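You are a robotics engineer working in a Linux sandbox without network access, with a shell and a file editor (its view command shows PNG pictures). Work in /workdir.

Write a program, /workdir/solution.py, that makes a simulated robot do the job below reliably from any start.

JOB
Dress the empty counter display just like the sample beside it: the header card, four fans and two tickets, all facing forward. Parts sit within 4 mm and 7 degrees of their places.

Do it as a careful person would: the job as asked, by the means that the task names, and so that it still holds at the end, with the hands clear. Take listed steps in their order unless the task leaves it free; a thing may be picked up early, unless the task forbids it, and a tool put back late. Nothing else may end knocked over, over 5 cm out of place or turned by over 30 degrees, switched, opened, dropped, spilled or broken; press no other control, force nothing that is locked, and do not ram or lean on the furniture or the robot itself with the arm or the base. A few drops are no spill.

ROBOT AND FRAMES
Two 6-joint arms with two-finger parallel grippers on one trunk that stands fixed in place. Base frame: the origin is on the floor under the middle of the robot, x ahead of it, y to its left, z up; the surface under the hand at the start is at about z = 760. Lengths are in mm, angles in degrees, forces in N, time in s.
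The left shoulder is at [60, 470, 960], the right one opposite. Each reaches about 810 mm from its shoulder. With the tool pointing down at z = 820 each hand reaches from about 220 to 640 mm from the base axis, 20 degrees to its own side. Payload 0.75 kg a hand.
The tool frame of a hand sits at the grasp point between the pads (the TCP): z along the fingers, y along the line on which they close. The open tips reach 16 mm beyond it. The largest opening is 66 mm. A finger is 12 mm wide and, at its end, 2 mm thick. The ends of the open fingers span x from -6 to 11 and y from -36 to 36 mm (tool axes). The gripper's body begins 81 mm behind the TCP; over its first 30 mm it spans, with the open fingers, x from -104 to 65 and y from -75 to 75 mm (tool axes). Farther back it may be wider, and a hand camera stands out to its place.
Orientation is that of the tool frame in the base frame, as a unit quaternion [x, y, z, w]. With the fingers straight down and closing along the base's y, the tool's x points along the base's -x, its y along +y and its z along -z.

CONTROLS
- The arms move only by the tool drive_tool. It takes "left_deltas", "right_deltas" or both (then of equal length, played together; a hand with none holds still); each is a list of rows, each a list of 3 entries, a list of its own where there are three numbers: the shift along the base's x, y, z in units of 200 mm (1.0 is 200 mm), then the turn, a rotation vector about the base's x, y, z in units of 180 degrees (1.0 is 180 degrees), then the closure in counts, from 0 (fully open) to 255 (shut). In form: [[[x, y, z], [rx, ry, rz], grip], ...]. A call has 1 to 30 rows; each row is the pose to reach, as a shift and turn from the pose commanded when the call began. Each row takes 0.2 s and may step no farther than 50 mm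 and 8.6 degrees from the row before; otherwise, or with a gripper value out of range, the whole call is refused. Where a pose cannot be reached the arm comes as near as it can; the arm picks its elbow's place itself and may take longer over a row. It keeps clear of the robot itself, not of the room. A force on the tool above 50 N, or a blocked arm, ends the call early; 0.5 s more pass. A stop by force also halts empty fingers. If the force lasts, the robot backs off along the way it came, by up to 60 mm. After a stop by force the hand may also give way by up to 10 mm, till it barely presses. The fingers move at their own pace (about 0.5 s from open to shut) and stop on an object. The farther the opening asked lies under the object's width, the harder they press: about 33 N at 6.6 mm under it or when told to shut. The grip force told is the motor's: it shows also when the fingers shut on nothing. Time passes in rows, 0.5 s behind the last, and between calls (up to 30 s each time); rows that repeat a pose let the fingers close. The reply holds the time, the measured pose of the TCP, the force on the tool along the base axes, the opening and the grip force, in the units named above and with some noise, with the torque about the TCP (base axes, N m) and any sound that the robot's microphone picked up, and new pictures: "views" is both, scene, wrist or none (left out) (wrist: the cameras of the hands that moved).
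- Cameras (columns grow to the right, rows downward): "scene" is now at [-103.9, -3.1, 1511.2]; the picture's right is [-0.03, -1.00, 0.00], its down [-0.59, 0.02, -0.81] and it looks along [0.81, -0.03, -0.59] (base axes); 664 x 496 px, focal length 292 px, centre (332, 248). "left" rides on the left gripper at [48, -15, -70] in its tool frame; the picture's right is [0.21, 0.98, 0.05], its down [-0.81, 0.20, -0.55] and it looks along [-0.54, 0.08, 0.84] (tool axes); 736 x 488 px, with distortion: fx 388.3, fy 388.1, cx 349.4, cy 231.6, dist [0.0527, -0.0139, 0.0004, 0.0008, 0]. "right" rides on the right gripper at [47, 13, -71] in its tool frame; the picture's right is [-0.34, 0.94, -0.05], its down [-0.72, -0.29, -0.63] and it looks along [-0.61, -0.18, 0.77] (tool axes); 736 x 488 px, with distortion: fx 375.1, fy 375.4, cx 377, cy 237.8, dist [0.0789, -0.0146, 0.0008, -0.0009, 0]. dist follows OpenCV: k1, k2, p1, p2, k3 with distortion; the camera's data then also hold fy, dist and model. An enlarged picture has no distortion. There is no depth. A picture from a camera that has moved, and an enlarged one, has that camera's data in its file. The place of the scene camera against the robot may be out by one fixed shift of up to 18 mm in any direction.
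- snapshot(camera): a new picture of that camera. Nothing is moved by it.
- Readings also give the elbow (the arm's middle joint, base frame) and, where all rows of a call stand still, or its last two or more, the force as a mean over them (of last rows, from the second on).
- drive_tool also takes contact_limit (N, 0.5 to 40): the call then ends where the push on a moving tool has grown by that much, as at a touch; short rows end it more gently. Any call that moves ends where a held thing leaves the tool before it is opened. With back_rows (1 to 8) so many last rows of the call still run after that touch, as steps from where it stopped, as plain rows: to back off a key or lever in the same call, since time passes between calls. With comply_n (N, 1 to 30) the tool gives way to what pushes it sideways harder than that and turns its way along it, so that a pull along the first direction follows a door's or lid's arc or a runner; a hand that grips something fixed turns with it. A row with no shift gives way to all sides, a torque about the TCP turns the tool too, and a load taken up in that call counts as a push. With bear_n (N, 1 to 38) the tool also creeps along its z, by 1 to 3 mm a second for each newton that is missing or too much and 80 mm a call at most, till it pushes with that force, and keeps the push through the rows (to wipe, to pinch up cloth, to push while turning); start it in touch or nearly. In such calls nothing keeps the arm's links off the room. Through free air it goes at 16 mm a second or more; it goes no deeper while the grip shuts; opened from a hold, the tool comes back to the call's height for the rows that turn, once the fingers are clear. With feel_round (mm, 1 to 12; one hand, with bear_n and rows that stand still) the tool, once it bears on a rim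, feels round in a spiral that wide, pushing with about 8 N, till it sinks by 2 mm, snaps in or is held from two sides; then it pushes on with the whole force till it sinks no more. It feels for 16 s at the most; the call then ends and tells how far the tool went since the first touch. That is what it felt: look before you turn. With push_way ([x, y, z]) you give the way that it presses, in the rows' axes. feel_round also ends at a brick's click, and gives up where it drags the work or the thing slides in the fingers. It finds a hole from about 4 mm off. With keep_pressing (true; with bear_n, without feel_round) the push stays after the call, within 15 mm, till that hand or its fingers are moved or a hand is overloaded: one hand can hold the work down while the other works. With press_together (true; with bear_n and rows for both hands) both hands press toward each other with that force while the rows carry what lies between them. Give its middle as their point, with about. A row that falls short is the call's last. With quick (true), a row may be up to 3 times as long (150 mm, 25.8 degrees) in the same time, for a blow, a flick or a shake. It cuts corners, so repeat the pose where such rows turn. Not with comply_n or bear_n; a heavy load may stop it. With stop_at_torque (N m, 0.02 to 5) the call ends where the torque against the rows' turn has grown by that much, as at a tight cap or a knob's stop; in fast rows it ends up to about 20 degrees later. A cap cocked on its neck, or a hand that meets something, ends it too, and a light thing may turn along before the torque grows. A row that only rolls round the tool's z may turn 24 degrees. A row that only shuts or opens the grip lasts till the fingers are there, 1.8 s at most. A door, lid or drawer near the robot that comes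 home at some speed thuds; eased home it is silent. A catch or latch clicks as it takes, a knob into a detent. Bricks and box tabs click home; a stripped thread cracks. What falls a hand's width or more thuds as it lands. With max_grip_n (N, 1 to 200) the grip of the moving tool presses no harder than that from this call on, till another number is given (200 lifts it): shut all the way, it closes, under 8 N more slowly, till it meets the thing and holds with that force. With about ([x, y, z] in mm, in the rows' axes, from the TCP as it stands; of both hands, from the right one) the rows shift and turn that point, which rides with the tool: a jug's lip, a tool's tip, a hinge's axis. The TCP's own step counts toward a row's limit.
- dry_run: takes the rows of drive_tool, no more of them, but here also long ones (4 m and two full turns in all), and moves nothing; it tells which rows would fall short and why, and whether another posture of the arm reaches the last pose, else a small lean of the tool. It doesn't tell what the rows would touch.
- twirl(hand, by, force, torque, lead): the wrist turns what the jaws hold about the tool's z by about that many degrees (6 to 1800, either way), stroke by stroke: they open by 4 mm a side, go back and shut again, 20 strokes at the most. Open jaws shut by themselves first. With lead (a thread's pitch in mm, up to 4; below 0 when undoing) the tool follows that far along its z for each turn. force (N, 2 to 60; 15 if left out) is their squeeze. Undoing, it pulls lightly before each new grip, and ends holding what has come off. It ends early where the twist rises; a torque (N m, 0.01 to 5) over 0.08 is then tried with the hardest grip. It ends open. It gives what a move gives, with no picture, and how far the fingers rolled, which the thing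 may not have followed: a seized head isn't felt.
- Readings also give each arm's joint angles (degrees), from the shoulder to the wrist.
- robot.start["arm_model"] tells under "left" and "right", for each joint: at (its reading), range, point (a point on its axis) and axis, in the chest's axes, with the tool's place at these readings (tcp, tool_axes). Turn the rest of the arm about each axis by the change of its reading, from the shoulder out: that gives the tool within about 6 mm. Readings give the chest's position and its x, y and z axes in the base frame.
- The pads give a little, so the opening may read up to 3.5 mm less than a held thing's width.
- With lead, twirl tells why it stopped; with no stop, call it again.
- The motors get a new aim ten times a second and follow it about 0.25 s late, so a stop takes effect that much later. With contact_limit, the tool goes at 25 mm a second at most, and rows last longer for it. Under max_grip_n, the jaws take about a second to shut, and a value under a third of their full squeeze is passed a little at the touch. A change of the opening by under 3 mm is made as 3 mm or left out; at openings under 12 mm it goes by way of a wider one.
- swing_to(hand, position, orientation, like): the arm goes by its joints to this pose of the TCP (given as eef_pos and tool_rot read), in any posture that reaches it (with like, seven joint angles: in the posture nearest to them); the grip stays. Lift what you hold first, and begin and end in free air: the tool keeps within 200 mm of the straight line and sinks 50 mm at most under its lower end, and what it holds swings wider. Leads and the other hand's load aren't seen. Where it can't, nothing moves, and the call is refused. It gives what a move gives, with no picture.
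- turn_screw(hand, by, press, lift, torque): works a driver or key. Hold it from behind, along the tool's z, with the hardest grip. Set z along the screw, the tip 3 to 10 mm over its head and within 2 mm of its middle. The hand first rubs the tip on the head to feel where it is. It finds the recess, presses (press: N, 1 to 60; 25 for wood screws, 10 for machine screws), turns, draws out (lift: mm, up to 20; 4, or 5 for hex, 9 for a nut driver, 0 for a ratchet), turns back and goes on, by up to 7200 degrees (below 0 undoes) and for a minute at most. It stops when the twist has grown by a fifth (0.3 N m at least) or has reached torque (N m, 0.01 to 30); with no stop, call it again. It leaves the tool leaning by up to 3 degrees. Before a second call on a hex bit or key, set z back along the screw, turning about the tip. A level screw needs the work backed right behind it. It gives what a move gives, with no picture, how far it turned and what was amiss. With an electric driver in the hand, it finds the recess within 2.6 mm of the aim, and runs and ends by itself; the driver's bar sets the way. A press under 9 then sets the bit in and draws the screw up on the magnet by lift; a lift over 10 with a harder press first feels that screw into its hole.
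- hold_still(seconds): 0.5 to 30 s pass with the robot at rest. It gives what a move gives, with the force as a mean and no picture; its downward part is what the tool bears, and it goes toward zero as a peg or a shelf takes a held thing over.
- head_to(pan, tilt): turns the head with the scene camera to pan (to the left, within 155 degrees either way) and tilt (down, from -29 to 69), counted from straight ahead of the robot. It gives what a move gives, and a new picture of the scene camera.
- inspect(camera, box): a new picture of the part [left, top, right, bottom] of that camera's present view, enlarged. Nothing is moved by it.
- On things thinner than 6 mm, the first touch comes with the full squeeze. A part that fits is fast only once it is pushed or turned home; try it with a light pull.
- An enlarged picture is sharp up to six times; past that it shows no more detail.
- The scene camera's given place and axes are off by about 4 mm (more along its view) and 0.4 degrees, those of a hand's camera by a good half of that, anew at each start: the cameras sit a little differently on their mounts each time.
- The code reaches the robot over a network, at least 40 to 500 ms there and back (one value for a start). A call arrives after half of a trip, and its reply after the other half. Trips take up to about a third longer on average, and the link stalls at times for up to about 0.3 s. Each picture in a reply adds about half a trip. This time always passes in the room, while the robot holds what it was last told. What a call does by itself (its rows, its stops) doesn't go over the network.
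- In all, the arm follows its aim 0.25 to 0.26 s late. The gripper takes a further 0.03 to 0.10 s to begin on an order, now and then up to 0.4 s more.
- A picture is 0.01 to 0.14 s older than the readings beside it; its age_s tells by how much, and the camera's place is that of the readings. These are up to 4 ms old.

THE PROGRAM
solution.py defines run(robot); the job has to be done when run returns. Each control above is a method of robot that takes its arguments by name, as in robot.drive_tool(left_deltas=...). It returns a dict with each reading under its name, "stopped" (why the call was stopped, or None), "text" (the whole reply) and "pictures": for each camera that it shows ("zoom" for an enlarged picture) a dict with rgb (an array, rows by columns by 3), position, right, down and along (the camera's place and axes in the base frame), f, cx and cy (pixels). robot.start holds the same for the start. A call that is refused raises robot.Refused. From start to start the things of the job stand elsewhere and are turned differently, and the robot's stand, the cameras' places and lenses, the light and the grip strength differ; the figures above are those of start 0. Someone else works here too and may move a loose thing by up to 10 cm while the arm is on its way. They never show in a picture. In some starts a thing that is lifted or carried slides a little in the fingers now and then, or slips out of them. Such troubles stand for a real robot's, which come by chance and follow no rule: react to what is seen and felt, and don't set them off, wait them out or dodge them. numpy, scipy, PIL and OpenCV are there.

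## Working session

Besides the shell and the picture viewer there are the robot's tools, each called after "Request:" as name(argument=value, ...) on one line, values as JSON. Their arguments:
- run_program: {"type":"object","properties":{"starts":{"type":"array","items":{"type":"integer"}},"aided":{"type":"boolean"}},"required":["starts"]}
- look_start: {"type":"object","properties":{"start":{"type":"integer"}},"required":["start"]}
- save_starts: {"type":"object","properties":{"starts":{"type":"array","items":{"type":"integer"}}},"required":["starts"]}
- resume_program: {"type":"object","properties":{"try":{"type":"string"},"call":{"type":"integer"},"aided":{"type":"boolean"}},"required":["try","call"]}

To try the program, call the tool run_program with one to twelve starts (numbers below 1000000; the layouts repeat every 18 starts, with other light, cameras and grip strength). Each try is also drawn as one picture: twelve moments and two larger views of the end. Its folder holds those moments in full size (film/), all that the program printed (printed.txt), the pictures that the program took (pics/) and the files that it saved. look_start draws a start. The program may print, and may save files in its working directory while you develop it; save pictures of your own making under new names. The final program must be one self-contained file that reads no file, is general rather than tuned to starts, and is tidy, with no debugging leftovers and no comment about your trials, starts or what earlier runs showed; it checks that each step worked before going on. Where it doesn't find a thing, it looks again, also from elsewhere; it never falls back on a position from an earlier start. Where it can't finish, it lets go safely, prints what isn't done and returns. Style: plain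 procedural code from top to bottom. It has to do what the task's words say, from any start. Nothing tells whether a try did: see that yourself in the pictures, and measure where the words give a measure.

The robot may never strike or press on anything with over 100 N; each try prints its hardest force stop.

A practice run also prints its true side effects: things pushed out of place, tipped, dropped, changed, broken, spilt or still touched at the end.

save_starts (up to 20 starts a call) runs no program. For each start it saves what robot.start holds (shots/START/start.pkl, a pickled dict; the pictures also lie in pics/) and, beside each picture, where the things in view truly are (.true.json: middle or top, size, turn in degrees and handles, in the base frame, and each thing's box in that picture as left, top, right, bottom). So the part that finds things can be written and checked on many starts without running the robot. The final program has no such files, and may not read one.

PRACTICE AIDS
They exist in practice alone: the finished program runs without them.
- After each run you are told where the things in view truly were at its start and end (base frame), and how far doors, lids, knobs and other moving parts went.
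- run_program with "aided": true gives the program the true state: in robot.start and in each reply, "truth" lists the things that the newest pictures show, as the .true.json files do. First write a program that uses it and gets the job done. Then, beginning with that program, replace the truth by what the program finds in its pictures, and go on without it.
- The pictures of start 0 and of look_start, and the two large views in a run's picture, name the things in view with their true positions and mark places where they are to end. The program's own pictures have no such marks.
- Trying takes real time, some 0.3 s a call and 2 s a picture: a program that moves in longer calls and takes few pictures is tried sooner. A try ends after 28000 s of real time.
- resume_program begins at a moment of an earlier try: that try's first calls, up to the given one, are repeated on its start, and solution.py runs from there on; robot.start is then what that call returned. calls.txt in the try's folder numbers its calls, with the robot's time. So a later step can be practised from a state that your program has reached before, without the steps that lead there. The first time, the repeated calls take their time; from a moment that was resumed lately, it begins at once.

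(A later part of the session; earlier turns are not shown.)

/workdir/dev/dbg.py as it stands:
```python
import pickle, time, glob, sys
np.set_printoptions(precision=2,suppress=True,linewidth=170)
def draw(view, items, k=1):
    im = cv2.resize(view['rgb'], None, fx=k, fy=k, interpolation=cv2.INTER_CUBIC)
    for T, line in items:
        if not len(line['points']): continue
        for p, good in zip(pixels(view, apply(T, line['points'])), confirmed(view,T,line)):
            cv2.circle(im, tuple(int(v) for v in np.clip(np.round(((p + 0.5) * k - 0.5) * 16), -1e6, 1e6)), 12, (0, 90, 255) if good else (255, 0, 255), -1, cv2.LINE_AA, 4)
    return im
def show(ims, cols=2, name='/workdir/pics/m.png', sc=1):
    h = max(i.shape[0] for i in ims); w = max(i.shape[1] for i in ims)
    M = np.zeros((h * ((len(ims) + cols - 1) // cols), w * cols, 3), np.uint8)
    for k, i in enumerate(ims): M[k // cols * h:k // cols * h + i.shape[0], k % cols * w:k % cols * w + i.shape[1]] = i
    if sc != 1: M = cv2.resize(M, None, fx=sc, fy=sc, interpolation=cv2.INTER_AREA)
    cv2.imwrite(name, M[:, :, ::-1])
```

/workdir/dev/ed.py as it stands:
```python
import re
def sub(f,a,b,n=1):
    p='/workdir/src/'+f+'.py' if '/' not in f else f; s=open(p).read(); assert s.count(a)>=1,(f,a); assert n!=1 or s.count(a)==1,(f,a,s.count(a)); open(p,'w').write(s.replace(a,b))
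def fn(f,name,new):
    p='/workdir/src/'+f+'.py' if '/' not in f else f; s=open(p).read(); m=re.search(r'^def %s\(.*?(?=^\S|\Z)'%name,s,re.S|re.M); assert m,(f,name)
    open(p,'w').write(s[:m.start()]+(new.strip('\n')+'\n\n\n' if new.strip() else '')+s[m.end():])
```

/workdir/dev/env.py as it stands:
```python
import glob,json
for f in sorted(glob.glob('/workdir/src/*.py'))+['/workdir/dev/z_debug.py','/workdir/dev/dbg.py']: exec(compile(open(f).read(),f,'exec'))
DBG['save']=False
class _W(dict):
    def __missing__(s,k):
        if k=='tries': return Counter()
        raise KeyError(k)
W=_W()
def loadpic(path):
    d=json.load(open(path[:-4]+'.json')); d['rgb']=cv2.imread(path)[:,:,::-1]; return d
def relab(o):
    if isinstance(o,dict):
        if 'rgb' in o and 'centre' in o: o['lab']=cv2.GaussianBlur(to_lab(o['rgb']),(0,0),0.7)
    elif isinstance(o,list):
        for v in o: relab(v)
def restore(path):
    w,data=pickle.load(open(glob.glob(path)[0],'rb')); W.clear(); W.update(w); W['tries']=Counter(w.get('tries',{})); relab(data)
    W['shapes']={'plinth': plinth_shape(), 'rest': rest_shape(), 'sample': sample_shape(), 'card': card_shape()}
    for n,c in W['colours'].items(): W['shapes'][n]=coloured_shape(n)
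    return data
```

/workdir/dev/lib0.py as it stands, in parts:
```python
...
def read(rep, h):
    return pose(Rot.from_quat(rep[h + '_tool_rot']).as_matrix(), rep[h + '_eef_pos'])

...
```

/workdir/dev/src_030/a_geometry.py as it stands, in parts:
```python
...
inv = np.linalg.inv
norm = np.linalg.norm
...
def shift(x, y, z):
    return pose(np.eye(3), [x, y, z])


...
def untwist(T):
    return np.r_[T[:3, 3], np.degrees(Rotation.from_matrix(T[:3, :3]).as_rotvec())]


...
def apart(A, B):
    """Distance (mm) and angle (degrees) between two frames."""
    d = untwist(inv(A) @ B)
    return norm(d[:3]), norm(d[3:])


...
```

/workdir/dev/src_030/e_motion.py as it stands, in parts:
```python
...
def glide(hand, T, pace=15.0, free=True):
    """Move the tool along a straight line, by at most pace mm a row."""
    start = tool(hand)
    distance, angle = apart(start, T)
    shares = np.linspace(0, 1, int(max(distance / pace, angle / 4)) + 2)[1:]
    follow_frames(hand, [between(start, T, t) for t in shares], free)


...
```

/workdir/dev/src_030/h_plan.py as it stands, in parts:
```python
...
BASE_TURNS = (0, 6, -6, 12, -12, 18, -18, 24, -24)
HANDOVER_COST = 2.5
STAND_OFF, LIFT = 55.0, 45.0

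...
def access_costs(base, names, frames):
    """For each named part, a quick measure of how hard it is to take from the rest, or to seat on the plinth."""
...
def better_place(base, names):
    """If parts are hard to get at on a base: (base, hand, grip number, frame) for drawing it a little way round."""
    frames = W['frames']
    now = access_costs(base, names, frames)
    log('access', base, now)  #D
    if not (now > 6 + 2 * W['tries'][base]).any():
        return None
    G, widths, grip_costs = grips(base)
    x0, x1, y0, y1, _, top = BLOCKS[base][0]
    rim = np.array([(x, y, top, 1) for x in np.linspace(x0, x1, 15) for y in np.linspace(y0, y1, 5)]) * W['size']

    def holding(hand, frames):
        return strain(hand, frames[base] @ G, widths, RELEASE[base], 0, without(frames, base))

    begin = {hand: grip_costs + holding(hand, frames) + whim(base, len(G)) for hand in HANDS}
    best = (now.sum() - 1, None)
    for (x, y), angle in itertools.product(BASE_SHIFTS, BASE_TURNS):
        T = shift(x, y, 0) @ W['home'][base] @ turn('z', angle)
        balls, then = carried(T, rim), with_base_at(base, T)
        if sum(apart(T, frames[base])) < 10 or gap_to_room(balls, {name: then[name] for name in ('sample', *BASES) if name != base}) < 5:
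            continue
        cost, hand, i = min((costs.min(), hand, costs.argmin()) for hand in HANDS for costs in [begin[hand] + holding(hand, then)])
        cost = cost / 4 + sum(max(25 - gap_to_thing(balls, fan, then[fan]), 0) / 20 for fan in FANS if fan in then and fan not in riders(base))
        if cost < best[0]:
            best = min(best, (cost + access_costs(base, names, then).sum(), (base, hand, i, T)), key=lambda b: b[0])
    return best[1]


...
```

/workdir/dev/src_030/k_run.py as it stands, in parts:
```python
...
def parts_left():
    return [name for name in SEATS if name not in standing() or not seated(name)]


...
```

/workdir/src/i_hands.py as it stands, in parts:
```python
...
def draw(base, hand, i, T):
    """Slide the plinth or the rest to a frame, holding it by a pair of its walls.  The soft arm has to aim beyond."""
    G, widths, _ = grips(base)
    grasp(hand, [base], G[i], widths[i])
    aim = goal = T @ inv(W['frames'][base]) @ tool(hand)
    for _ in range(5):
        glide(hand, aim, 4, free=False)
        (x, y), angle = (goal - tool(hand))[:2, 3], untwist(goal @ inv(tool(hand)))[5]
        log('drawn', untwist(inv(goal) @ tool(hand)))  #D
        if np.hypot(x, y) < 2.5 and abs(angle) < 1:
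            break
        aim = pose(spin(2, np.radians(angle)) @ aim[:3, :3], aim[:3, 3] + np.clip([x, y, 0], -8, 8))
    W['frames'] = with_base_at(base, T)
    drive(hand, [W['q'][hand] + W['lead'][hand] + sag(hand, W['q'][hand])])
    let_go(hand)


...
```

Request:
run_program(starts=[271,273,275,278,279,280,283,284,285,299,306,310])

```text
start 271: the program ran to its end; ended at 843 s after 414 calls; force stops 0; side effects: none; picture: runs/031_start271/film.png
truly, at the start (base frame, mm): display plinth middle [469.0, 183.0, 772.0], turned -67.0 degrees; header card middle [582.0, -82.0, 879.0], turned -86.0 degrees; display fan middle [430.0, -140.0, 777.0], turned -85.0 degrees; display fan middle [331.0, 47.0, 777.0], turned -68.0 degrees; display fan middle [279.0, 482.0, 777.0], turned -66.0 degrees; display fan middle [307.0, 268.0, 777.0], turned -87.0 degrees; shelf ticket middle [507.0, -136.0, 783.0], turned -86.0 degrees; shelf ticket middle [501.0, -37.0, 783.0], turned -86.0 degrees; card rest middle [542.0, -84.0, 769.0], turned -86.0 degrees; trim strip middle [658.0, 236.0, 767.0], turned 125.0 degrees
truly, at the end (base frame, mm): display plinth middle [468.0, 184.0, 772.0], turned -68.0 degrees; header card middle [509.0, 201.0, 881.0], turned -68.0 degrees; display fan middle [428.0, 273.0, 850.0], turned -68.0 degrees; display fan middle [452.0, 212.0, 850.0], turned -67.0 degrees; display fan middle [477.0, 151.0, 850.0], turned -68.0 degrees; display fan middle [503.0, 92.0, 850.0], turned -67.0 degrees; shelf ticket middle [409.0, 230.0, 785.0], turned -68.0 degrees; shelf ticket middle [459.0, 108.0, 785.0], turned -67.0 degrees; carton flap middle [320.0, 701.0, 971.0], turned to 125.0 degrees (shut 0.0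, open 150.0); carton flap middle [314.0, 856.0, 971.0], turned to 125.0 degrees (shut 0.0, open 150.0); fan carton middle [347.0, 745.0, 847.0], turned 147.0 degrees
truly, parts that move: carton flap turns from 0 (shut) to 150 (open) degrees: 125 at the start, 125 to 125 on the way, 125 at the end; carton flap turns from 0 (shut) to 150 (open) degrees: 125 at the start, 125 to 125 on the way, 125 at the end; carton flap turns from 0 (shut) to 150 (open) degrees: 125 at the start, 125 to 125 on the way, 125 at the end; carton flap turns from 0 (shut) to 150 (open) degrees: 125 at the start, 125 to 125 on the way, 125 at the end
The display is dressed.

start 273: the program ran to its end; ended at 853 s after 502 calls; force stops 0; side effects: none; picture: runs/031_start273/film.png
truly, at the start (base frame, mm): display plinth middle [477.0, -28.0, 782.0], turned -103.0 degrees; header card middle [549.0, -349.0, 896.0], turned -86.0 degrees; display fan middle [329.0, -142.0, 787.0], turned -98.0 degrees; display fan middle [372.0, 77.0, 787.0], turned 103.0 degrees; display fan middle [363.0, 316.0, 787.0], turned -66.0 degrees; display fan middle [364.0, -352.0, 787.0], turned 111.0 degrees; shelf ticket middle [469.0, -407.0, 794.0], turned -86.0 degrees; shelf ticket middle [462.0, -301.0, 794.0], turned -86.0 degrees; card rest middle [506.0, -351.0, 779.0], turned -86.0 degrees; trim strip middle [683.0, -158.0, 775.0], turned -139.0 degrees; trim strip middle [717.0, -131.0, 773.0], turned 81.0 degrees; trim strip middle [729.0, -156.0, 773.0], turned 135.0 degrees; trim strip middle [716.0, -114.0, 774.0], turned 117.0 degrees; trim strip middle [732.0, -77.0, 775.0], turned 133.0 degrees; trim strip middle [757.0, -142.0, 772.0], turned 95.0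 degrees; trim strip middle [760.0, -146.0, 774.0], turned 90.0 degrees
truly, at the end (base frame, mm): display plinth middle [477.0, -27.0, 782.0], turned -103.0 degrees; header card middle [523.0, -37.0, 898.0], turned -103.0 degrees; display fan middle [498.0, 77.0, 866.0], turned -103.0 degrees; display fan middle [482.0, 9.0, 866.0], turned -104.0 degrees; display fan middle [465.0, -60.0, 866.0], turned -104.0 degrees; display fan middle [450.0, -128.0, 866.0], turned -103.0 degrees; shelf ticket middle [454.0, 50.0, 796.0], turned -104.0 degrees; shelf ticket middle [422.0, -85.0, 796.0], turned -103.0 degrees; carton flap middle [398.0, 520.0, 980.0], turned to 125.0 degrees (shut 0.0, open 150.0); carton flap middle [455.0, 646.0, 980.0], turned to 125.0 degrees (shut 0.0, open 150.0); carton flap middle [450.0, 746.0, 980.0], turned to 125.0 degrees (shut 0.0, open 150.0); fan carton middle [441.0, 548.0, 856.0], turned 123.0 degrees
truly, parts that move: carton flap turns from 0 (shut) to 150 (open) degrees: 125 at the start, 125 to 125 on the way, 125 at the end; carton flap turns from 0 (shut) to 150 (open) degrees: 125 at the start, 125 to 125 on the way, 125 at the end; carton flap turns from 0 (shut) to 150 (open) degrees: 125 at the start, 125 to 125 on the way, 125 at the end; carton flap turns from 0 (shut) to 150 (open) degrees: 125 at the start, 125 to 125 on the way, 125 at the end
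Setback: stopped in row 8 (right hand): the held thing left the tool; the commanded pose is now the measured one.
The display is dressed.

start 275: the program ran to its end; ended at 1074 s after 579 calls; force stops 0; side effects: none; picture: runs/031_start275/film.png
truly, at the start (base frame, mm): display plinth middle [587.0, 196.0, 784.0], turned -72.0 degrees; header card middle [629.0, -92.0, 886.0], turned -80.0 degrees; display fan middle [437.0, 12.0, 789.0], turned -87.0 degrees; display fan middle [464.0, 253.0, 789.0], turned -83.0 degrees; display fan middle [453.0, -187.0, 789.0], turned -84.0 degrees; display fan middle [440.0, 462.0, 789.0], turned -81.0 degrees; shelf ticket middle [564.0, -152.0, 795.0], turned -80.0 degrees; shelf ticket middle [547.0, -59.0, 795.0], turned -80.0 degrees; card rest middle [591.0, -99.0, 781.0], turned -80.0 degrees
truly, at the end (base frame, mm): display plinth middle [566.0, 193.0, 784.0], turned -79.0 degrees; header card middle [608.0, 201.0, 888.0], turned -79.0 degrees; display fan middle [544.0, 285.0, 859.0], turned -79.0 degrees; display fan middle [556.0, 223.0, 859.0], turned -80.0 degrees; display fan middle [569.0, 161.0, 859.0], turned -79.0 degrees; display fan middle [580.0, 100.0, 859.0], turned -78.0 degrees; shelf ticket middle [519.0, 248.0, 796.0], turned -79.0 degrees; shelf ticket middle [543.0, 124.0, 796.0], turned -79.0 degrees; carton flap middle [451.0, 738.0, 984.0], turned to 125.0 degrees (shut 0.0, open 150.0); carton flap middle [508.0, 809.0, 984.0], turned to 125.0 degrees (shut 0.0, open 150.0)
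truly, parts that move: carton flap turns from 0 (shut) to 150 (open) degrees: 125 at the start, 125 to 125 on the way, 125 at the end; carton flap turns from 0 (shut) to 150 (open) degrees: 125 at the start, 125 to 125 on the way, 125 at the end; carton flap turns from 0 (shut) to 150 (open) degrees: 125 at the start, 125 to 125 on the way, 125 at the end; carton flap turns from 0 (shut) to 150 (open) degrees: 125 at the start, 125 to 125 on the way, 125 at the end
The display is dressed.

start 278: the program ran to its end; ended at 1016 s after 567 calls; force stops 0; side effects: none; picture: runs/031_start278/film.png
truly, at the start (base frame, mm): display plinth middle [560.0, 140.0, 778.0], turned -93.0 degrees; header card middle [671.0, -199.0, 892.0], turned -89.0 degrees; display fan middle [429.0, 421.0, 783.0], turned -107.0 degrees; display fan middle [426.0, 208.0, 783.0], turned -93.0 degrees; display fan middle [476.0, -229.0, 783.0], turned -82.0 degrees; display fan middle [435.0, -12.0, 783.0], turned -93.0 degrees; shelf ticket middle [588.0, -254.0, 789.0], turned -89.0 degrees; shelf ticket middle [586.0, -147.0, 789.0], turned -89.0 degrees; card rest middle [627.0, -200.0, 774.0], turned -89.0 degrees
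truly, at the end (base frame, mm): display plinth middle [538.0, 101.0, 778.0], turned -98.0 degrees; header card middle [587.0, 94.0, 894.0], turned -98.0 degrees; display fan middle [550.0, 207.0, 862.0], turned -98.0 degrees; display fan middle [539.0, 136.0, 862.0], turned -98.0 degrees; display fan middle [529.0, 67.0, 862.0], turned -98.0 degrees; display fan middle [520.0, -3.0, 862.0], turned -98.0 degrees; shelf ticket middle [508.0, 177.0, 791.0], turned -99.0 degrees; shelf ticket middle [488.0, 38.0, 791.0], turned -98.0 degrees; carton flap middle [459.0, 783.0, 975.0], turned to 125.0 degrees (shut 0.0, open 150.0); carton flap middle [537.0, 695.0, 975.0], turned to 125.0 degrees (shut 0.0, open 150.0)
truly, parts that move: carton flap turns from 0 (shut) to 150 (open) degrees: 125 at the start, 125 to 125 on the way, 125 at the end; carton flap turns from 0 (shut) to 150 (open) degrees: 125 at the start, 125 to 125 on the way, 125 at the end; carton flap turns from 0 (shut) to 150 (open) degrees: 125 at the start, 125 to 125 on the way, 125 at the end; carton flap turns from 0 (shut) to 150 (open) degrees: 125 at the start, 125 to 125 on the way, 125 at the end
The display is dressed.

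start 279: the program ran to its end; ended at 1001 s after 576 calls; force stops 0; side effects: none; picture: runs/031_start279/film.png
truly, at the start (base frame, mm): display plinth middle [612.0, -38.0, 790.0], turned -90.0 degrees; header card middle [667.0, -331.0, 905.0], turned -90.0 degrees; display fan middle [468.0, 79.0, 796.0], turned 84.0 degrees; display fan middle [488.0, -147.0, 796.0], turned -86.0 degrees; display fan middle [498.0, 283.0, 796.0], turned -94.0 degrees; display fan middle [501.0, -367.0, 796.0], turned 104.0 degrees; shelf ticket middle [584.0, -384.0, 802.0], turned -90.0 degrees; shelf ticket middle [584.0, -278.0, 802.0], turned -90.0 degrees; card rest middle [624.0, -331.0, 787.0], turned -90.0 degrees
truly, at the end (base frame, mm): display plinth middle [581.0, -37.0, 790.0], turned -83.0 degrees; header card middle [627.0, -31.0, 907.0], turned -83.0 degrees; display fan middle [563.0, 68.0, 874.0], turned -83.0 degrees; display fan middle [573.0, -2.0, 874.0], turned -83.0 degrees; display fan middle [582.0, -72.0, 874.0], turned -82.0 degrees; display fan middle [591.0, -141.0, 874.0], turned -83.0 degrees; shelf ticket middle [532.0, 29.0, 804.0], turned -83.0 degrees; shelf ticket middle [550.0, -112.0, 804.0], turned -82.0 degrees
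truly, parts that move: carton flap turns from 0 (shut) to 150 (open) degrees: 125 at the start, 125 to 125 on the way, 125 at the end; carton flap turns from 0 (shut) to 150 (open) degrees: 125 at the start, 125 to 125 on the way, 125 at the end; carton flap turns from 0 (shut) to 150 (open) degrees: 125 at the start, 125 to 125 on the way, 125 at the end; carton flap turns from 0 (shut) to 150 (open) degrees: 125 at the start, 125 to 125 on the way, 125 at the end
The display is dressed.

start 280: the program ran to its end; ended at 1067 s after 499 calls; force stops 0; side effects: none; picture: runs/031_start280/film.png
truly, at the start (base frame, mm): display plinth middle [514.0, 161.0, 778.0], turned -88.0 degrees; header card middle [556.0, -133.0, 886.0], turned -80.0 degrees; display fan middle [400.0, 88.0, 783.0], turned -99.0 degrees; display fan middle [310.0, 285.0, 783.0], turned -86.0 degrees; display fan middle [340.0, -107.0, 783.0], turned 95.0 degrees; display fan middle [324.0, 511.0, 783.0], turned 122.0 degrees; shelf ticket middle [486.0, -196.0, 789.0], turned -80.0 degrees; shelf ticket middle [469.0, -97.0, 789.0], turned -80.0 degrees; card rest middle [516.0, -140.0, 775.0], turned -80.0 degrees; trim strip middle [703.0, 238.0, 769.0], turned 123.0 degrees; trim strip middle [692.0, 84.0, 774.0], turned -136.0 degrees; trim strip middle [708.0, 323.0, 776.0], turned 87.0 degrees; trim strip middle [721.0, 282.0, 772.0], turned 92.0 degrees; trim strip middle [722.0, 129.0, 772.0], turned 119.0 degrees; trim strip middle [708.0, 347.0, 774.0], turned 153.0 degrees
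truly, at the end (base frame, mm): display plinth middle [514.0, 161.0, 778.0], turned -88.0 degrees; header card middle [559.0, 163.0, 888.0], turned -88.0 degrees; display fan middle [507.0, 260.0, 857.0], turned -90.0 degrees; display fan middle [509.0, 194.0, 857.0], turned -88.0 degrees; display fan middle [512.0, 127.0, 857.0], turned -86.0 degrees; display fan middle [515.0, 61.0, 857.0], turned -88.0 degrees; shelf ticket middle [474.0, 226.0, 791.0], turned -88.0 degrees; shelf ticket middle [479.0, 92.0, 791.0], turned -88.0 degrees; carton flap middle [368.0, 747.0, 976.0], turned to 125.0 degrees (shut 0.0, open 150.0); carton flap middle [421.0, 871.0, 976.0], turned to 125.0 degrees (shut 0.0, open 150.0); fan carton middle [416.0, 767.0, 852.0], turned 113.0 degrees
truly, parts that move: carton flap turns from 0 (shut) to 150 (open) degrees: 125 at the start, 125 to 125 on the way, 125 at the end; carton flap turns from 0 (shut) to 150 (open) degrees: 125 at the start, 125 to 125 on the way, 125 at the end; carton flap turns from 0 (shut) to 150 (open) degrees: 125 at the start, 125 to 125 on the way, 125 at the end; carton flap turns from 0 (shut) to 150 (open) degrees: 125 at the start, 125 to 125 on the way, 125 at the end
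Setback: stopped in row 8 (left hand): the held thing left the tool; the commanded pose is now the measured one.
The display is dressed.

start 283: the program ran to its end; ended at 1178 s after 531 calls; force stops 0; side effects: none; picture: runs/031_start283/film.png
truly, at the start (base frame, mm): display plinth middle [563.0, -16.0, 779.0], turned -94.0 degrees; header card middle [569.0, -307.0, 887.0], turned -85.0 degrees; display fan middle [427.0, 123.0, 784.0], turned -69.0 degrees; display fan middle [433.0, 343.0, 784.0], turned 106.0 degrees; display fan middle [351.0, -305.0, 784.0], turned 93.0 degrees; display fan middle [393.0, -92.0, 784.0], turned -92.0 degrees; shelf ticket middle [495.0, -365.0, 790.0], turned -85.0 degrees; shelf ticket middle [485.0, -265.0, 790.0], turned -85.0 degrees; card rest middle [528.0, -311.0, 776.0], turned -85.0 degrees
truly, at the end (base frame, mm): display plinth middle [563.0, -16.0, 779.0], turned -94.0 degrees; header card middle [605.0, -18.0, 889.0], turned -94.0 degrees; display fan middle [565.0, 84.0, 858.0], turned -95.0 degrees; display fan middle [562.0, 17.0, 858.0], turned -94.0 degrees; display fan middle [557.0, -49.0, 858.0], turned -93.0 degrees; display fan middle [553.0, -114.0, 858.0], turned -94.0 degrees; shelf ticket middle [529.0, 52.0, 792.0], turned -94.0 degrees; shelf ticket middle [521.0, -79.0, 792.0], turned -94.0 degrees; carton flap middle [573.0, 666.0, 978.0], turned to 125.0 degrees (shut 0.0, open 150.0)
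truly, parts that move: carton flap turns from 0 (shut) to 150 (open) degrees: 125 at the start, 125 to 125 on the way, 125 at the end; carton flap turns from 0 (shut) to 150 (open) degrees: 125 at the start, 125 to 125 on the way, 125 at the end; carton flap turns from 0 (shut) to 150 (open) degrees: 125 at the start, 125 to 125 on the way, 125 at the end; carton flap turns from 0 (shut) to 150 (open) degrees: 125 at the start, 125 to 125 on the way, 125 at the end
The display is dressed.

start 284: the program ran to its end; ended at 1126 s after 526 calls; force stops 0; side effects: none; picture: runs/031_start284/film.png
truly, at the start (base frame, mm): display plinth middle [631.0, 103.0, 780.0], turned -115.0 degrees; header card middle [643.0, -271.0, 883.0], turned -88.0 degrees; display fan middle [474.0, -11.0, 785.0], turned -95.0 degrees; display fan middle [478.0, 204.0, 785.0], turned 70.0 degrees; display fan middle [598.0, 426.0, 785.0], turned -91.0 degrees; display fan middle [447.0, -265.0, 785.0], turned 93.0 degrees; shelf ticket middle [570.0, -322.0, 791.0], turned -88.0 degrees; shelf ticket middle [566.0, -226.0, 791.0], turned -88.0 degrees
truly, at the end (base frame, mm): display plinth middle [594.0, 84.0, 780.0], turned -103.0 degrees; header card middle [635.0, 74.0, 885.0], turned -103.0 degrees; display fan middle [611.0, 177.0, 856.0], turned -104.0 degrees; display fan middle [597.0, 116.0, 856.0], turned -103.0 degrees; display fan middle [584.0, 54.0, 856.0], turned -103.0 degrees; display fan middle [570.0, -8.0, 856.0], turned -103.0 degrees; shelf ticket middle [573.0, 154.0, 793.0], turned -102.0 degrees; shelf ticket middle [545.0, 30.0, 793.0], turned -103.0 degrees
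truly, parts that move: carton flap turns from 0 (shut) to 150 (open) degrees: 125 at the start, 125 to 125 on the way, 125 at the end; carton flap turns from 0 (shut) to 150 (open) degrees: 125 at the start, 125 to 125 on the way, 125 at the end; carton flap turns from 0 (shut) to 150 (open) degrees: 125 at the start, 125 to 125 on the way, 125 at the end; carton flap turns from 0 (shut) to 150 (open) degrees: 125 at the start, 125 to 125 on the way, 125 at the end
The display is dressed.

start 285: the program ran to its end; ended at 874 s after 490 calls; force stops 0; side effects: none; picture: runs/031_start285/film.png
truly, at the start (base frame, mm): display plinth middle [535.0, 99.0, 778.0], turned -94.0 degrees; header card middle [550.0, -239.0, 891.0], turned -89.0 degrees; display fan middle [344.0, -264.0, 783.0], turned -103.0 degrees; display fan middle [375.0, 431.0, 783.0], turned -93.0 degrees; display fan middle [374.0, 218.0, 783.0], turned -82.0 degrees; display fan middle [354.0, 7.0, 783.0], turned -92.0 degrees; shelf ticket middle [469.0, -293.0, 789.0], turned -89.0 degrees; shelf ticket middle [467.0, -188.0, 789.0], turned -89.0 degrees; card rest middle [508.0, -240.0, 775.0], turned -89.0 degrees
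truly, at the end (base frame, mm): display plinth middle [536.0, 100.0, 778.0], turned -93.0 degrees; header card middle [583.0, 97.0, 893.0], turned -93.0 degrees; display fan middle [539.0, 203.0, 861.0], turned -94.0 degrees; display fan middle [535.0, 135.0, 861.0], turned -94.0 degrees; display fan middle [530.0, 65.0, 861.0], turned -93.0 degrees; display fan middle [527.0, -4.0, 861.0], turned -93.0 degrees; shelf ticket middle [501.0, 170.0, 792.0], turned -93.0 degrees; shelf ticket middle [493.0, 33.0, 792.0], turned -93.0 degrees; carton flap middle [550.0, 660.0, 976.0], turned to 125.0 degrees (shut 0.0, open 150.0)
truly, parts that move: carton flap turns from 0 (shut) to 150 (open) degrees: 125 at the start, 125 to 125 on the way, 125 at the end; carton flap turns from 0 (shut) to 150 (open) degrees: 125 at the start, 125 to 125 on the way, 125 at the end; carton flap turns from 0 (shut) to 150 (open) degrees: 125 at the start, 125 to 125 on the way, 125 at the end; carton flap turns from 0 (shut) to 150 (open) degrees: 125 at the start, 125 to 125 on the way, 125 at the end
The display is dressed.

start 299: the program ran to its end; ended at 1052 s after 494 calls; force stops 0; side effects: none; picture: runs/031_start299/film.png
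truly, at the start (base frame, mm): display plinth middle [518.0, -6.0, 772.0], turned -92.0 degrees; header card middle [546.0, -289.0, 874.0], turned -100.0 degrees; display fan middle [380.0, -279.0, 777.0], turned -113.0 degrees; display fan middle [413.0, 137.0, 777.0], turned -113.0 degrees; display fan middle [400.0, 369.0, 777.0], turned -75.0 degrees; display fan middle [360.0, -55.0, 777.0], turned -96.0 degrees; shelf ticket middle [477.0, -322.0, 783.0], turned -102.0 degrees; shelf ticket middle [497.0, -230.0, 783.0], turned -102.0 degrees; card rest middle [522.0, -284.0, 769.0], turned -102.0 degrees
truly, at the end (base frame, mm): display plinth middle [518.0, -6.0, 772.0], turned -92.0 degrees; header card middle [556.0, -8.0, 876.0], turned -92.0 degrees; display fan middle [518.0, 88.0, 847.0], turned -95.0 degrees; display fan middle [516.0, 26.0, 847.0], turned -92.0 degrees; display fan middle [512.0, -37.0, 847.0], turned -92.0 degrees; display fan middle [510.0, -99.0, 847.0], turned -92.0 degrees; shelf ticket middle [484.0, 58.0, 785.0], turned -93.0 degrees; shelf ticket middle [479.0, -66.0, 785.0], turned -92.0 degrees; carton flap middle [572.0, 567.0, 972.0], turned to 125.0 degrees (shut 0.0, open 150.0); carton flap middle [556.0, 693.0, 972.0], turned to 125.0 degrees (shut 0.0, open 150.0)
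truly, parts that move: carton flap turns from 0 (shut) to 150 (open) degrees: 125 at the start, 125 to 125 on the way, 125 at the end; carton flap turns from 0 (shut) to 150 (open) degrees: 125 at the start, 125 to 125 on the way, 125 at the end; carton flap turns from 0 (shut) to 150 (open) degrees: 125 at the start, 125 to 125 on the way, 125 at the end; carton flap turns from 0 (shut) to 150 (open) degrees: 125 at the start, 125 to 125 on the way, 125 at the end
The display is dressed.

start 306: the program ran to its end; ended at 1091 s after 588 calls; force stops 0; side effects: none; picture: runs/031_start306/film.png
truly, at the start (base frame, mm): display plinth middle [644.0, 132.0, 778.0], turned -88.0 degrees; header card middle [630.0, -177.0, 877.0], turned -91.0 degrees; display fan middle [530.0, 187.0, 783.0], turned -97.0 degrees; display fan middle [413.0, -165.0, 783.0], turned -107.0 degrees; display fan middle [608.0, 431.0, 783.0], turned -73.0 degrees; display fan middle [436.0, 25.0, 783.0], turned -98.0 degrees; shelf ticket middle [557.0, -222.0, 788.0], turned -91.0 degrees; shelf ticket middle [559.0, -130.0, 788.0], turned -91.0 degrees; card rest middle [593.0, -177.0, 775.0], turned -91.0 degrees
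truly, at the end (base frame, mm): display plinth middle [606.0, 109.0, 778.0], turned -106.0 degrees; header card middle [646.0, 98.0, 879.0], turned -106.0 degrees; display fan middle [628.0, 198.0, 851.0], turned -108.0 degrees; display fan middle [612.0, 139.0, 851.0], turned -106.0 degrees; display fan middle [595.0, 81.0, 851.0], turned -104.0 degrees; display fan middle [577.0, 22.0, 851.0], turned -106.0 degrees; shelf ticket middle [590.0, 176.0, 790.0], turned -106.0 degrees; shelf ticket middle [556.0, 59.0, 790.0], turned -106.0 degrees
truly, parts that move: carton flap turns from 0 (shut) to 150 (open) degrees: 125 at the start, 125 to 125 on the way, 125 at the end; carton flap turns from 0 (shut) to 150 (open) degrees: 125 at the start, 125 to 125 on the way, 125 at the end; carton flap turns from 0 (shut) to 150 (open) degrees: 125 at the start, 125 to 125 on the way, 125 at the end; carton flap turns from 0 (shut) to 150 (open) degrees: 125 at the start, 125 to 125 on the way, 125 at the end
Setback: stopped in row 8 (left hand): the held thing left the tool; the commanded pose is now the measured one.
The display is dressed.

start 310: the program ran to its end; ended at 968 s after 568 calls; force stops 0; side effects: none; picture: runs/031_start310/film.png
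truly, at the start (base frame, mm): display plinth middle [544.0, -19.0, 778.0], turned -85.0 degrees; header card middle [628.0, -272.0, 880.0], turned -67.0 degrees; display fan middle [340.0, 333.0, 783.0], turned 72.0 degrees; display fan middle [432.0, -67.0, 783.0], turned -84.0 degrees; display fan middle [417.0, 128.0, 783.0], turned -94.0 degrees; display fan middle [427.0, -282.0, 783.0], turned 128.0 degrees; shelf ticket middle [577.0, -345.0, 788.0], turned -67.0 degrees; shelf ticket middle [541.0, -257.0, 788.0], turned -67.0 degrees; carton flap middle [401.0, 530.0, 978.0], turned to 125.0 degrees (shut 0.0, open 150.0); card rest middle [592.0, -287.0, 775.0], turned -67.0 degrees
truly, at the end (base frame, mm): display plinth middle [544.0, -19.0, 778.0], turned -85.0 degrees; header card middle [589.0, -15.0, 882.0], turned -85.0 degrees; display fan middle [534.0, 74.0, 853.0], turned -86.0 degrees; display fan middle [538.0, 13.0, 853.0], turned -86.0 degrees; display fan middle [544.0, -50.0, 853.0], turned -86.0 degrees; display fan middle [548.0, -113.0, 853.0], turned -83.0 degrees; shelf ticket middle [503.0, 41.0, 790.0], turned -86.0 degrees; shelf ticket middle [513.0, -85.0, 790.0], turned -85.0 degrees; carton flap middle [401.0, 530.0, 978.0], turned to 125.0 degrees (shut 0.0, open 150.0); carton flap middle [427.0, 675.0, 978.0], turned to 125.0 degrees (shut 0.0, open 150.0); carton flap middle [411.0, 773.0, 978.0], turned to 125.0 degrees (shut 0.0, open 150.0); fan carton middle [446.0, 555.0, 854.0], turned 119.0 degrees; fan carton middle [473.0, 699.0, 854.0], turned 118.0 degrees
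truly, parts that move: carton flap turns from 0 (shut) to 150 (open) degrees: 125 at the start, 125 to 125 on the way, 125 at the end; carton flap turns from 0 (shut) to 150 (open) degrees: 125 at the start, 125 to 125 on the way, 125 at the end; carton flap turns from 0 (shut) to 150 (open) degrees: 125 at the start, 125 to 125 on the way, 125 at the end; carton flap turns from 0 (shut) to 150 (open) degrees: 125 at the start, 125 to 125 on the way, 125 at the end
Setback: stopped in row 5 (right hand): the held thing left the tool; the commanded pose is now the measured one.
Setback: stopped in row 7 (left hand): the held thing left the tool; the commanded pose is now the measured one.
The display is dressed.
```

```bash
cd /workdir && python3 dev/st.py 031; ls runs/031_start299 | grep -v -E "^fit|^k[0-9]"; for s in runs/03[01]_start*; do grep STOCK $s/dbg.txt | tail -1 | grep -o "'cd': ([^)]*), ([^)]*))" | tr '\n' ' '; done; echo; grep -n "def truth_log" -A22 dev/*.py | head -40; grep -l TRUTH runs/*/dbg.txt | tail -5
```

```text
 again 031_start273 ticket right [ 2.4  0.3 21.4] [-4.2 -0.7 12.2] [-0.3 -0.3 12.7 -0.3 -6.8  0.3]
 again 031_start273 ticket right [-2.1  0.5 21.2] [-4.4  1.2 13.8] [-4.7  1.3 12.8  0.8  1.9  0.2]
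031_start273 fan 1 P stopped in row 8 (right hand): the held thing left the tool; the commanded pose is now the measured one []
 again 031_start275 fan left [-1.9  0.7 28. ] [ 2.   1.5 23.6] [ 2.   1.6 23.9  1.  -0.2  0.1]
 again 031_start278 card right [-1.7 -0.1 35.3] [-3.9  0.5 26.2] [-3.6  0.5 26.2 -0.2  0.8 -0. ]
 again 031_start278 fan left [ 0.1 -0.1 34.6] [ 0.5  1.5 26.8] [ 0.9  1.1 27.1  0.7 -0.1  0. ]
 again 031_start279 card left [ 2.8 -0.4 35.8] [ 2.2  1.9 26. ] [ 0.9  0.8 25.4  0.3 -0.3 -0.2]
 again 031_start279 card left [ 2.  -1.  34.4] [ 1.9  2.2 28.1] [-1.4  1.1 26.9  0.5  0.1 -0.3]
031_start280 fan 4 P stopped in row 8 (left hand): the held thing left the tool; the commanded pose is now the measured one []
 again 031_start280 card left [ 2.9 -0.6 35. ] [ 7.3  6.1 30.4] [ 3.2  3.8 28.3  0.1 -0.2  0.5]
 again 031_start283 fan right [ 0.9  1.1 30.6] [-1.7  1.1 25.2] [-0.9  1.  24.9 -0.3  0.4 -0. ]
 again 031_start299 ticket left [ 2.1 -0.1 19.9] [ 3.9  3.5 14.5] [ 4.3  3.1 13.9 -0.3 -1.1  0.9]
 again 031_start299 fan right [-0.1 -0.8 29.9] [-2.6  2.  24. ] [-1.9  1.8 24.1 -0.3  0.7  0.3]
 again 031_start306 ticket left [ 2.5  0.8 20.7] [ 2.8  3.8 13.8] [ 2.4  3.7 13.4 -0.2 -1.   0.4]
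031_start306 fan 3 OP stopped in row 8 (left hand): the held thing left the tool; the commanded pose is now the measured one []
031_start310 fan 4 P stopped in row 5 (right hand): the held thing left the tool; the commanded pose is now the measured one []
031_start310 fan 3 OP stopped in row 7 (left hand): the held thing left the tool; the commanded pose is now the measured one []
fan 48 attempts [ 0 44  4] z [2.1 3.2 4.2 4.6 5. ] y [-2.3 -1.8  1.1  1.2]
ticket 24 attempts [ 0 20  4] z [2.5 3.3 3.5 3.6 4.1] y [-0.3 -0.2  0.7  0.7]
card 12 attempts [0 9 2 1] z [1.2 1.8 2.5 3.1 4.2] y [-0.1 -0.1  0.5  0.9]
calls.txt
dbg.txt
film
film.png
pics
printed.txt
solution.py
trace.txt
'cd': ((0.8), (0.2)) 'cd': ((1.9), (1.7)) 'cd': ((0.8), (1.4)) 'cd': ((1.6), (0.3)) 'cd': ((0.9), (0.4)) 'cd': ((1.0), (1.3)) 'cd': ((1.6), (0.9)) 'cd': ((0.8), (1.9)) 'cd': ((1.0), (1.6)) 'cd': ((1.6), (1.4)) 'cd': ((1.4), (1.4)) 'cd': ((1.2), (1.5)) 'cd': ((0.5), (0.2)) 'cd': ((1.5), (0.7)) 'cd': ((0.7), (0.2)) 'cd': ((0.7), (1.4)) 'cd': ((1.0), (0.2)) 'cd': ((1.1), (0.3)) 'cd': ((0.5), (1.2)) 'cd': ((2.1), (0.5)) 'cd': ((1.3), (0.5)) 'cd': ((1.9), (2.0)) 'cd': ((0.9), (0.3)) 'cd': ((1.1), (1.6)) 
dev/sol_027.py:1947:def truth_log():
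dev/sol_027.py-1948-    if 'truth' not in W['robot'].start: return
dev/sol_027.py-1949-    import json
dev/sol_027.py-1950-    tr = W['robot'].snapshot(camera='scene')['truth']; tr = tr['things'] if isinstance(tr, dict) else tr
dev/sol_027.py-1951-    open('truth.txt', 'a').write(json.dumps([W['reading']['clock'], [t for t in tr if t['name'] != 'trim strip']]) + '\n')
dev/sol_027.py-1952-
dev/sol_027.py-1953-
dev/sol_027.py-1954-def guarded(f):
dev/sol_027.py-1955-    def run(robot):
dev/sol_027.py-1956-        cv2.setNumThreads(1)
dev/sol_027.py-1957-        try: f(robot)
dev/sol_027.py-1958-        except Exception: log(traceback.format_exc()); print('EXC')
dev/sol_027.py-1959-    return run
dev/sol_027.py-1960-def trace(hand, wanted):
dev/sol_027.py-1961-    e = forward(hand, W['q'][hand])[:3, 3] - forward(hand, wanted[-1])[:3, 3]
dev/sol_027.py-1962-    if DBG['save']: open('trace.txt', 'a').write(f"{W['reading']['clock']:.0f} {hand[0]} step {np.degrees(wanted[-1]-wanted[0])} miss {np.degrees(wanted[-1]-W['q'][hand])} mm {e} lead {np.degrees(W['lead'][hand])}\n")
dev/sol_027.py-1963-def describe(name, G):
dev/sol_027.py-1964-    p=apply(G,PINCH)/W['size']; z=G[:3,2]
dev/sol_027.py-1965-    if name in FANS: return ('A' if abs(G[1,1])>.5 else 'B')+'%d/%d%s'%(round(p[2]),round(np.degrees(np.arcsin(z[2]))),'^' if G[2,0]>0 else 'v')
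dev/sol_027.py-1966-    return '%d,%d/%d%s'%(round(p[0]),round(p[2]),round(np.degrees(np.arctan2(z[0],-z[2]))),'^' if G[2,0]>0 else 'v')
dev/sol_027.py-1967-run=guarded(run)
--
dev/sol_030.py:1956:def truth_log():
dev/sol_030.py-1957-    if 'truth' not in W['robot'].start: return
dev/sol_030.py-1958-    import json
dev/sol_030.py-1959-    tr = W['robot'].snapshot(camera='scene')['truth']; tr = tr['things'] if isinstance(tr, dict) else tr
dev/sol_030.py-1960-    open('truth.txt', 'a').write(json.dumps([W['reading']['clock'], [t for t in tr if t['name'] != 'trim strip']]) + '\n')
dev/sol_030.py-1961-
dev/sol_030.py-1962-
dev/sol_030.py-1963-def guarded(f):
dev/sol_030.py-1964-    def run(robot):
dev/sol_030.py-1965-        cv2.setNumThreads(1)
dev/sol_030.py-1966-        try: f(robot)
dev/sol_030.py-1967-        except Exception: log(traceback.format_exc()); print('EXC')
dev/sol_030.py-1968-    return run
dev/sol_030.py-1969-def trace(hand, wanted):
dev/sol_030.py-1970-    e = forward(hand, W['q'][hand])[:3, 3] - forward(hand, wanted[-1])[:3, 3]
dev/sol_030.py-1971-    if DBG['save']: open('trace.txt', 'a').write(f"{W['reading']['clock']:.0f} {hand[0]} step {np.degrees(wanted[-1]-wanted[0])} miss {np.degrees(wanted[-1]-W['q'][hand])} mm {e} lead {np.degrees(W['lead'][hand])}\n")
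dev/sol_030.py-1972-def describe(name, G):
dev/sol_030.py-1973-    p=apply(G,PINCH)/W['size']; z=G[:3,2]
```

```bash
cd /workdir && ls runs/*/truth.txt | tr '\n' ' '; tail -1 $(ls runs/*/truth.txt | grep -v 028 | tail -1) | cut -c1-900; cat shots/11/pics/*scene*.true.json | head -c 1500
```

```text
runs/022_start0/truth.txt runs/022_start11/truth.txt runs/022_start14/truth.txt runs/022_start4/truth.txt runs/022_start7/truth.txt runs/022_start9/truth.txt runs/028_start1/truth.txt runs/028_start11/truth.txt runs/028_start12/truth.txt runs/028_start15/truth.txt runs/028_start2/truth.txt runs/028_start3/truth.txt [772.8, [{"name": "display plinth", "centre": [575.0, -39.0, 790.0], "size": [297.0, 117.0, 42.0], "yaw": -80.0, "tilt": 0, "foot_top_z": [769.0, 812.0]}, {"name": "header card", "centre": [621.0, -32.0, 907.0], "size": [255.0, 4.0, 250.0], "yaw": -80.0, "tilt": 0, "foot_top_z": [782.0, 1031.0]}, {"name": "display fan", "centre": [468.0, 79.0, 796.0], "size": [60.0, 65.0, 184.0], "yaw": 84.0, "tilt": 87, "foot_top_z": [760.0, 831.0]}, {"name": "display fan", "centre": [167.0, 527.0, 1127.0], "size": [60.0, 65.0, 184.0], "yaw": -62.0, "tilt": 127, "foot_top_z": [1045.0, 1210.0]}, {"name": "display fan", "centre": [498.0, 283.0, 796.0], "size": [60.0, 65.0, 184.0], "yaw": -94.0, "tilt": 87, "foot_top_z": [760.0, 831.0]}, {"name": "display fan", "centre": [501.0, -367.0, 796.0], "size": [60.0, 65.0, 184.0], "yaw": 104.0, "tilt": 87, "foot_top_z": [760.0, 831.0]}, {"name": "shelf ticket", "c
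{"time_s": 0.0, "things": [{"name": "display plinth", "centre": [518.0, -5.0, 772.0], "size": [265.0, 104.0, 38.0], "yaw": -92.0, "tilt": 0, "foot_top_z": [753.0, 791.0], "box": [278, 268, 361, 300]}, {"name": "header card", "centre": [546.0, -289.0, 874.0], "size": [227.0, 4.0, 222.0], "yaw": -100.0, "tilt": 2, "foot_top_z": [763.0, 985.0], "box": [368, 219, 452, 278]}, {"name": "display fan", "centre": [381.0, -279.0, 777.0], "size": [53.0, 58.0, 164.0], "yaw": -113.0, "tilt": 87, "foot_top_z": [746.0, 808.0], "box": [384, 299, 442, 329]}, {"name": "display fan", "centre": [413.0, 137.0, 777.0], "size": [53.0, 58.0, 164.0], "yaw": -113.0, "tilt": 87, "foot_top_z": [746.0, 808.0], "box": [247, 299, 302, 328]}, {"name": "display fan", "centre": [399.0, 369.0, 777.0], "size": [53.0, 58.0, 164.0], "yaw": -75.0, "tilt": 87, "foot_top_z": [746.0, 808.0], "box": [161, 301, 223, 334]}, {"name": "display fan", "centre": [360.0, -55.0, 777.0], "size": [53.0, 58.0, 164.0], "yaw": -96.0, "tilt": 87, "foot_top_z": [746.0, 808.0], "box": [310, 309, 368, 335]}, {"name": "shelf ticket", "centre": [477.0, -322.0, 783.0], "size": [43.0, 2.0, 40.0], "yaw": -102.0, "tilt": 0, "foot_top_z": [763.0, 803.0], "box": [410, 280, 425, 288]}, {"name": "shelf ticket", "centre": [497.0, -230.0, 783.0], "size": [43.0, 2.0, 40.0], "yaw": -102.0, "tilt": 0, "foot_top_z": [763.0, 803.0], "box": [381, 277, 396, 285]}, {"name": "card rest", "centre": [522.0, -284.0, 769.0], "size": [208.0, 104.0, 32.0], "yaw"
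```

```bash
cd /workdir/dev && export OMP_NUM_THREADS=1 OPENBLAS_NUM_THREADS=1; cat > t62.py <<'E'
import glob,pickle,sys,numpy as np
np.set_printoptions(precision=0,suppress=True,linewidth=200)
for d in sorted(glob.glob(f'../runs/{sys.argv[1]}_start*')):
    out={'plinth':[],'rest':[]}
    h=None
    for f in sorted(glob.glob(d+'/k*_stock.pkl')):
        w,_=pickle.load(open(f,'rb'))
        h=h or dict(w['frames'])
        for b in out:
            D=w['frames'][b]@np.linalg.inv(h[b])
            out[b].append((np.linalg.norm(w['frames'][b][:3,3]-h[b][:3,3]),np.degrees(np.arctan2(D[1,0],D[0,0]))))
    for b in out:
        a=np.array(out[b])
        if a[:,0].max()>5: print(d[8:],b,a[:,0],a[-1,1].round())
E
python3 t62.py '03[01]'; ./lg 030_start234 | grep -E "DRAG|drawn|PICK|SETB" | cut -c1-140
```

```text
030_start234 plinth [ 0. 40. 40. 40. 51. 51. 51. 51. 51. 51. 51. 51.] -19.0
030_start234 rest [ 0.  0.  0.  0.  0. 44. 44. 44. 44. 44. 44. 44.] -12.0
030_start238 rest [ 0.  0.  1. 20. 20. 20. 20. 20. 20.] 24.0
030_start241 plinth [ 0. 38. 38. 38. 38. 38. 37. 37. 37. 37.] 17.0
030_start260 plinth [ 0. 44. 45. 45. 45. 45. 45. 45. 45. 45.] -5.0
030_start260 rest [ 0.  0.  0.  1. 41. 41. 41. 41. 41. 40.] -23.0
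031_start275 plinth [ 0.  3. 20. 20. 20. 20. 20. 22. 22.] -7.0
031_start278 plinth [ 0. 45. 45. 45. 45. 45. 45. 45. 45. 45.] -5.0
031_start278 rest [ 0.  0.  0.  0. 44. 44. 44. 44. 44. 44.] -20.0
031_start279 plinth [ 0. 31. 31. 31. 31. 31. 31. 31. 31. 31.] 7.0
031_start284 plinth [ 0. 42. 42. 42. 42. 42. 42. 42. 42. 42.] 12.0
031_start284 rest [ 0.  0.  0.  0. 42. 42. 42. 42. 42. 42.] -24.0
031_start306 plinth [ 0. 40. 39. 38. 45. 45. 44. 44. 44. 44. 45. 45.] -18.0
031_start306 rest [ 0.  0.  1.  2.  2. 40. 40. 40. 40. 40. 40. 40.] -13.0
 126 #17 DRAG ('plinth', 'left') [-21.09 -37.47 0.02 -0.01 0. 6. ]
 169 #19 drawn [-0.1 -1.53 0.94 0.33 -0.13 -0.52]
 180 #25 PICK ticket 2 10.5 right 12,32/-30^ 5
 272 #41 PICK ticket 1 5.6 right 12,32/-60v 0
 368 #57 DRAG ('plinth', 'left') [38.92 -6.85 0.11 0.01 0.01 -23.68]
 391 #59 drawn [-1.27 7.97 1.11 -0.27 -0.13 -1.45]
 393 #59 drawn [-0.91 8.13 1.4 -0.15 -0.14 -1.36]
 396 #59 drawn [1.42 -7.63 0.29 0.78 0.03 1.27]
 397 #59 drawn [1.4 -7.73 0.3 0.79 0.03 1.27]
 398 #59 drawn [1.83 -7.68 0.2 0.75 -0.19 1.17]
 409 #65 DRAG ('rest', 'right') [1.78 -43.15 0.02 -0.01 -0. -11.79]
 432 #67 drawn [1.47 -4.51 -1.95 0.61 0.08 1.09]
 434 #67 drawn [-0.36 0.46 -0.75 -0.34 0.05 0.22]
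 444 #73 PICK card 3.2 right 98,212/-90v 0
 510 #85 PICK fan 1 6.9 left A95/20v 0
 531 #88 SETBACK stopped in row 5 (left hand): the held thing left the tool; the commanded pose is now the measured one
 541 #95 PICK fan 1 7.1 left A95/20v 0
 682 #114 PICK fan 3 6.9 left A78/40^ 0
 811 #132 PICK fan 2 5.8 right A60/0^ 0
 913 #145 PICK fan 4 6.9 left A60/50v 0
```

```bash
cd /workdir && python3 - <<'E'
exec(open('/workdir/dev/ed.py').read())
sub('h_plan','''    """If parts are hard to get at on a base: (base, hand, grip number, frame) for drawing it a little way round."""
    frames = W['frames']
    now = access_costs(base, names, frames)
''','''    """(base, hand, grip number, frame) for drawing a base round, if parts are hard to get at on it or it has gone too far."""
    frames = W['frames']
    now = access_costs(base, names, frames)
    strayed = np.greater(apart(W['home'][base], frames[base]), BASE_LEEWAY).any()
''')
sub('h_plan',"    if not (now > 6 + 2 * W['tries'][base]).any():","    if not strayed and not (now > 6 + 2 * W['tries'][base]).any():")
sub('h_plan',"    best = (now.sum() - 1, None)","    best = (np.inf if strayed else now.sum() - 1, None)")
sub('h_plan',"HANDOVER_COST = 2.5\n","BASE_LEEWAY = (46.5, 27.0)  # mm and degrees by which the plinth or the rest may end off its place\nHANDOVER_COST = 2.5\n")
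sub('i_hands',"""    for _ in range(5):
        glide(hand, aim, 4, free=False)""","""    for _ in range(8):
        glide(hand, aim, 4, free=False)""")
sub('i_hands',"np.clip([x, y, 0], -8, 8)","np.clip([x, y, 0], -4, 4)")
E
cd dev; export OMP_NUM_THREADS=1 OPENBLAS_NUM_THREADS=1; cat > t63.py <<'E'
exec(open('env.py').read())
import time
np.set_printoptions(precision=1,suppress=True,linewidth=200)
for f in sorted(glob.glob('../runs/030_start234/k*_stock.pkl'))[3:]:
    restore(f); todo=parts_left(); t=time.time()
    s=better_place('plinth',todo)
    print(f[-14:],todo,np.array(apart(W['home']['plinth'],W['frames']['plinth'])),s and (s[:3],untwist(inv(W['frames']['plinth'])@s[3]),np.array(apart(W['home']['plinth'],s[3]))),round(time.time()-t,1))
W['home']['rest']=shift(0,30,0)@W['home']['rest']; print(apart(W['home']['rest'],W['frames']['rest'])); print(better_place('rest',[]))
E
python3 t63.py | grep -v access
```

```text
k057_stock.pkl ['card', 'fan 1', 'fan 2', 'fan 3', 'fan 4'] [40.   5.7] (('plinth', 'left', np.int64(33)), array([ 38.9,  -6.9,   0.1,   0. ,   0. , -23.7]), array([43., 18.])) 2.2
k065_stock.pkl ['card', 'fan 1', 'fan 2', 'fan 3', 'fan 4'] [50.7 18.5] (('plinth', 'left', np.int64(33)), array([-26. ,  -8.8,   0. ,  -0. ,   0. ,   0.5]), array([43., 18.])) 2.2
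k073_stock.pkl ['card', 'fan 1', 'fan 2', 'fan 3', 'fan 4'] [50.7 18.6] (('plinth', 'left', np.int64(33)), array([-26. ,  -8.8,   0. ,  -0. ,   0. ,   0.6]), array([43., 18.])) 2.3
k085_stock.pkl ['fan 1', 'fan 2', 'fan 3', 'fan 4'] [50.6 18.6] (('plinth', 'left', np.int64(34)), array([-66.5,  -1.1,   0.1,  -0. ,   0. ,  12.6]), array([43.,  6.])) 2.1
k095_stock.pkl ['fan 1', 'fan 2', 'fan 3', 'fan 4'] [50.6 18.6] (('plinth', 'left', np.int64(34)), array([-66.5,  -1.2,   0.1,  -0. ,   0. ,  12.6]), array([43.,  6.])) 2.1
k114_stock.pkl ['fan 2', 'fan 3', 'fan 4'] [50.6 18.5] (('plinth', 'left', np.int64(29)), array([-47.2, -10.1,   0.1,  -0. ,   0. ,   0.5]), array([43., 18.])) 0.9
k132_stock.pkl ['fan 2', 'fan 4'] [50.6 18.6] None 0.5
k145_stock.pkl ['fan 4'] [50.6 18.6] None 0.5
k157_stock.pkl [] [50.8 18.6] None 0.4
(np.float64(53.85290342605273), np.float64(12.36128251433372))
('rest', 'right', np.int64(9), array([[  -0.3,    0.9,   -0. ,  593.3],
       [  -0.9,   -0.3,    0. , -180.8],
       [  -0. ,    0. ,    1. ,  760.3],
       [   0. ,    0. ,    0. ,    1. ]]))
```

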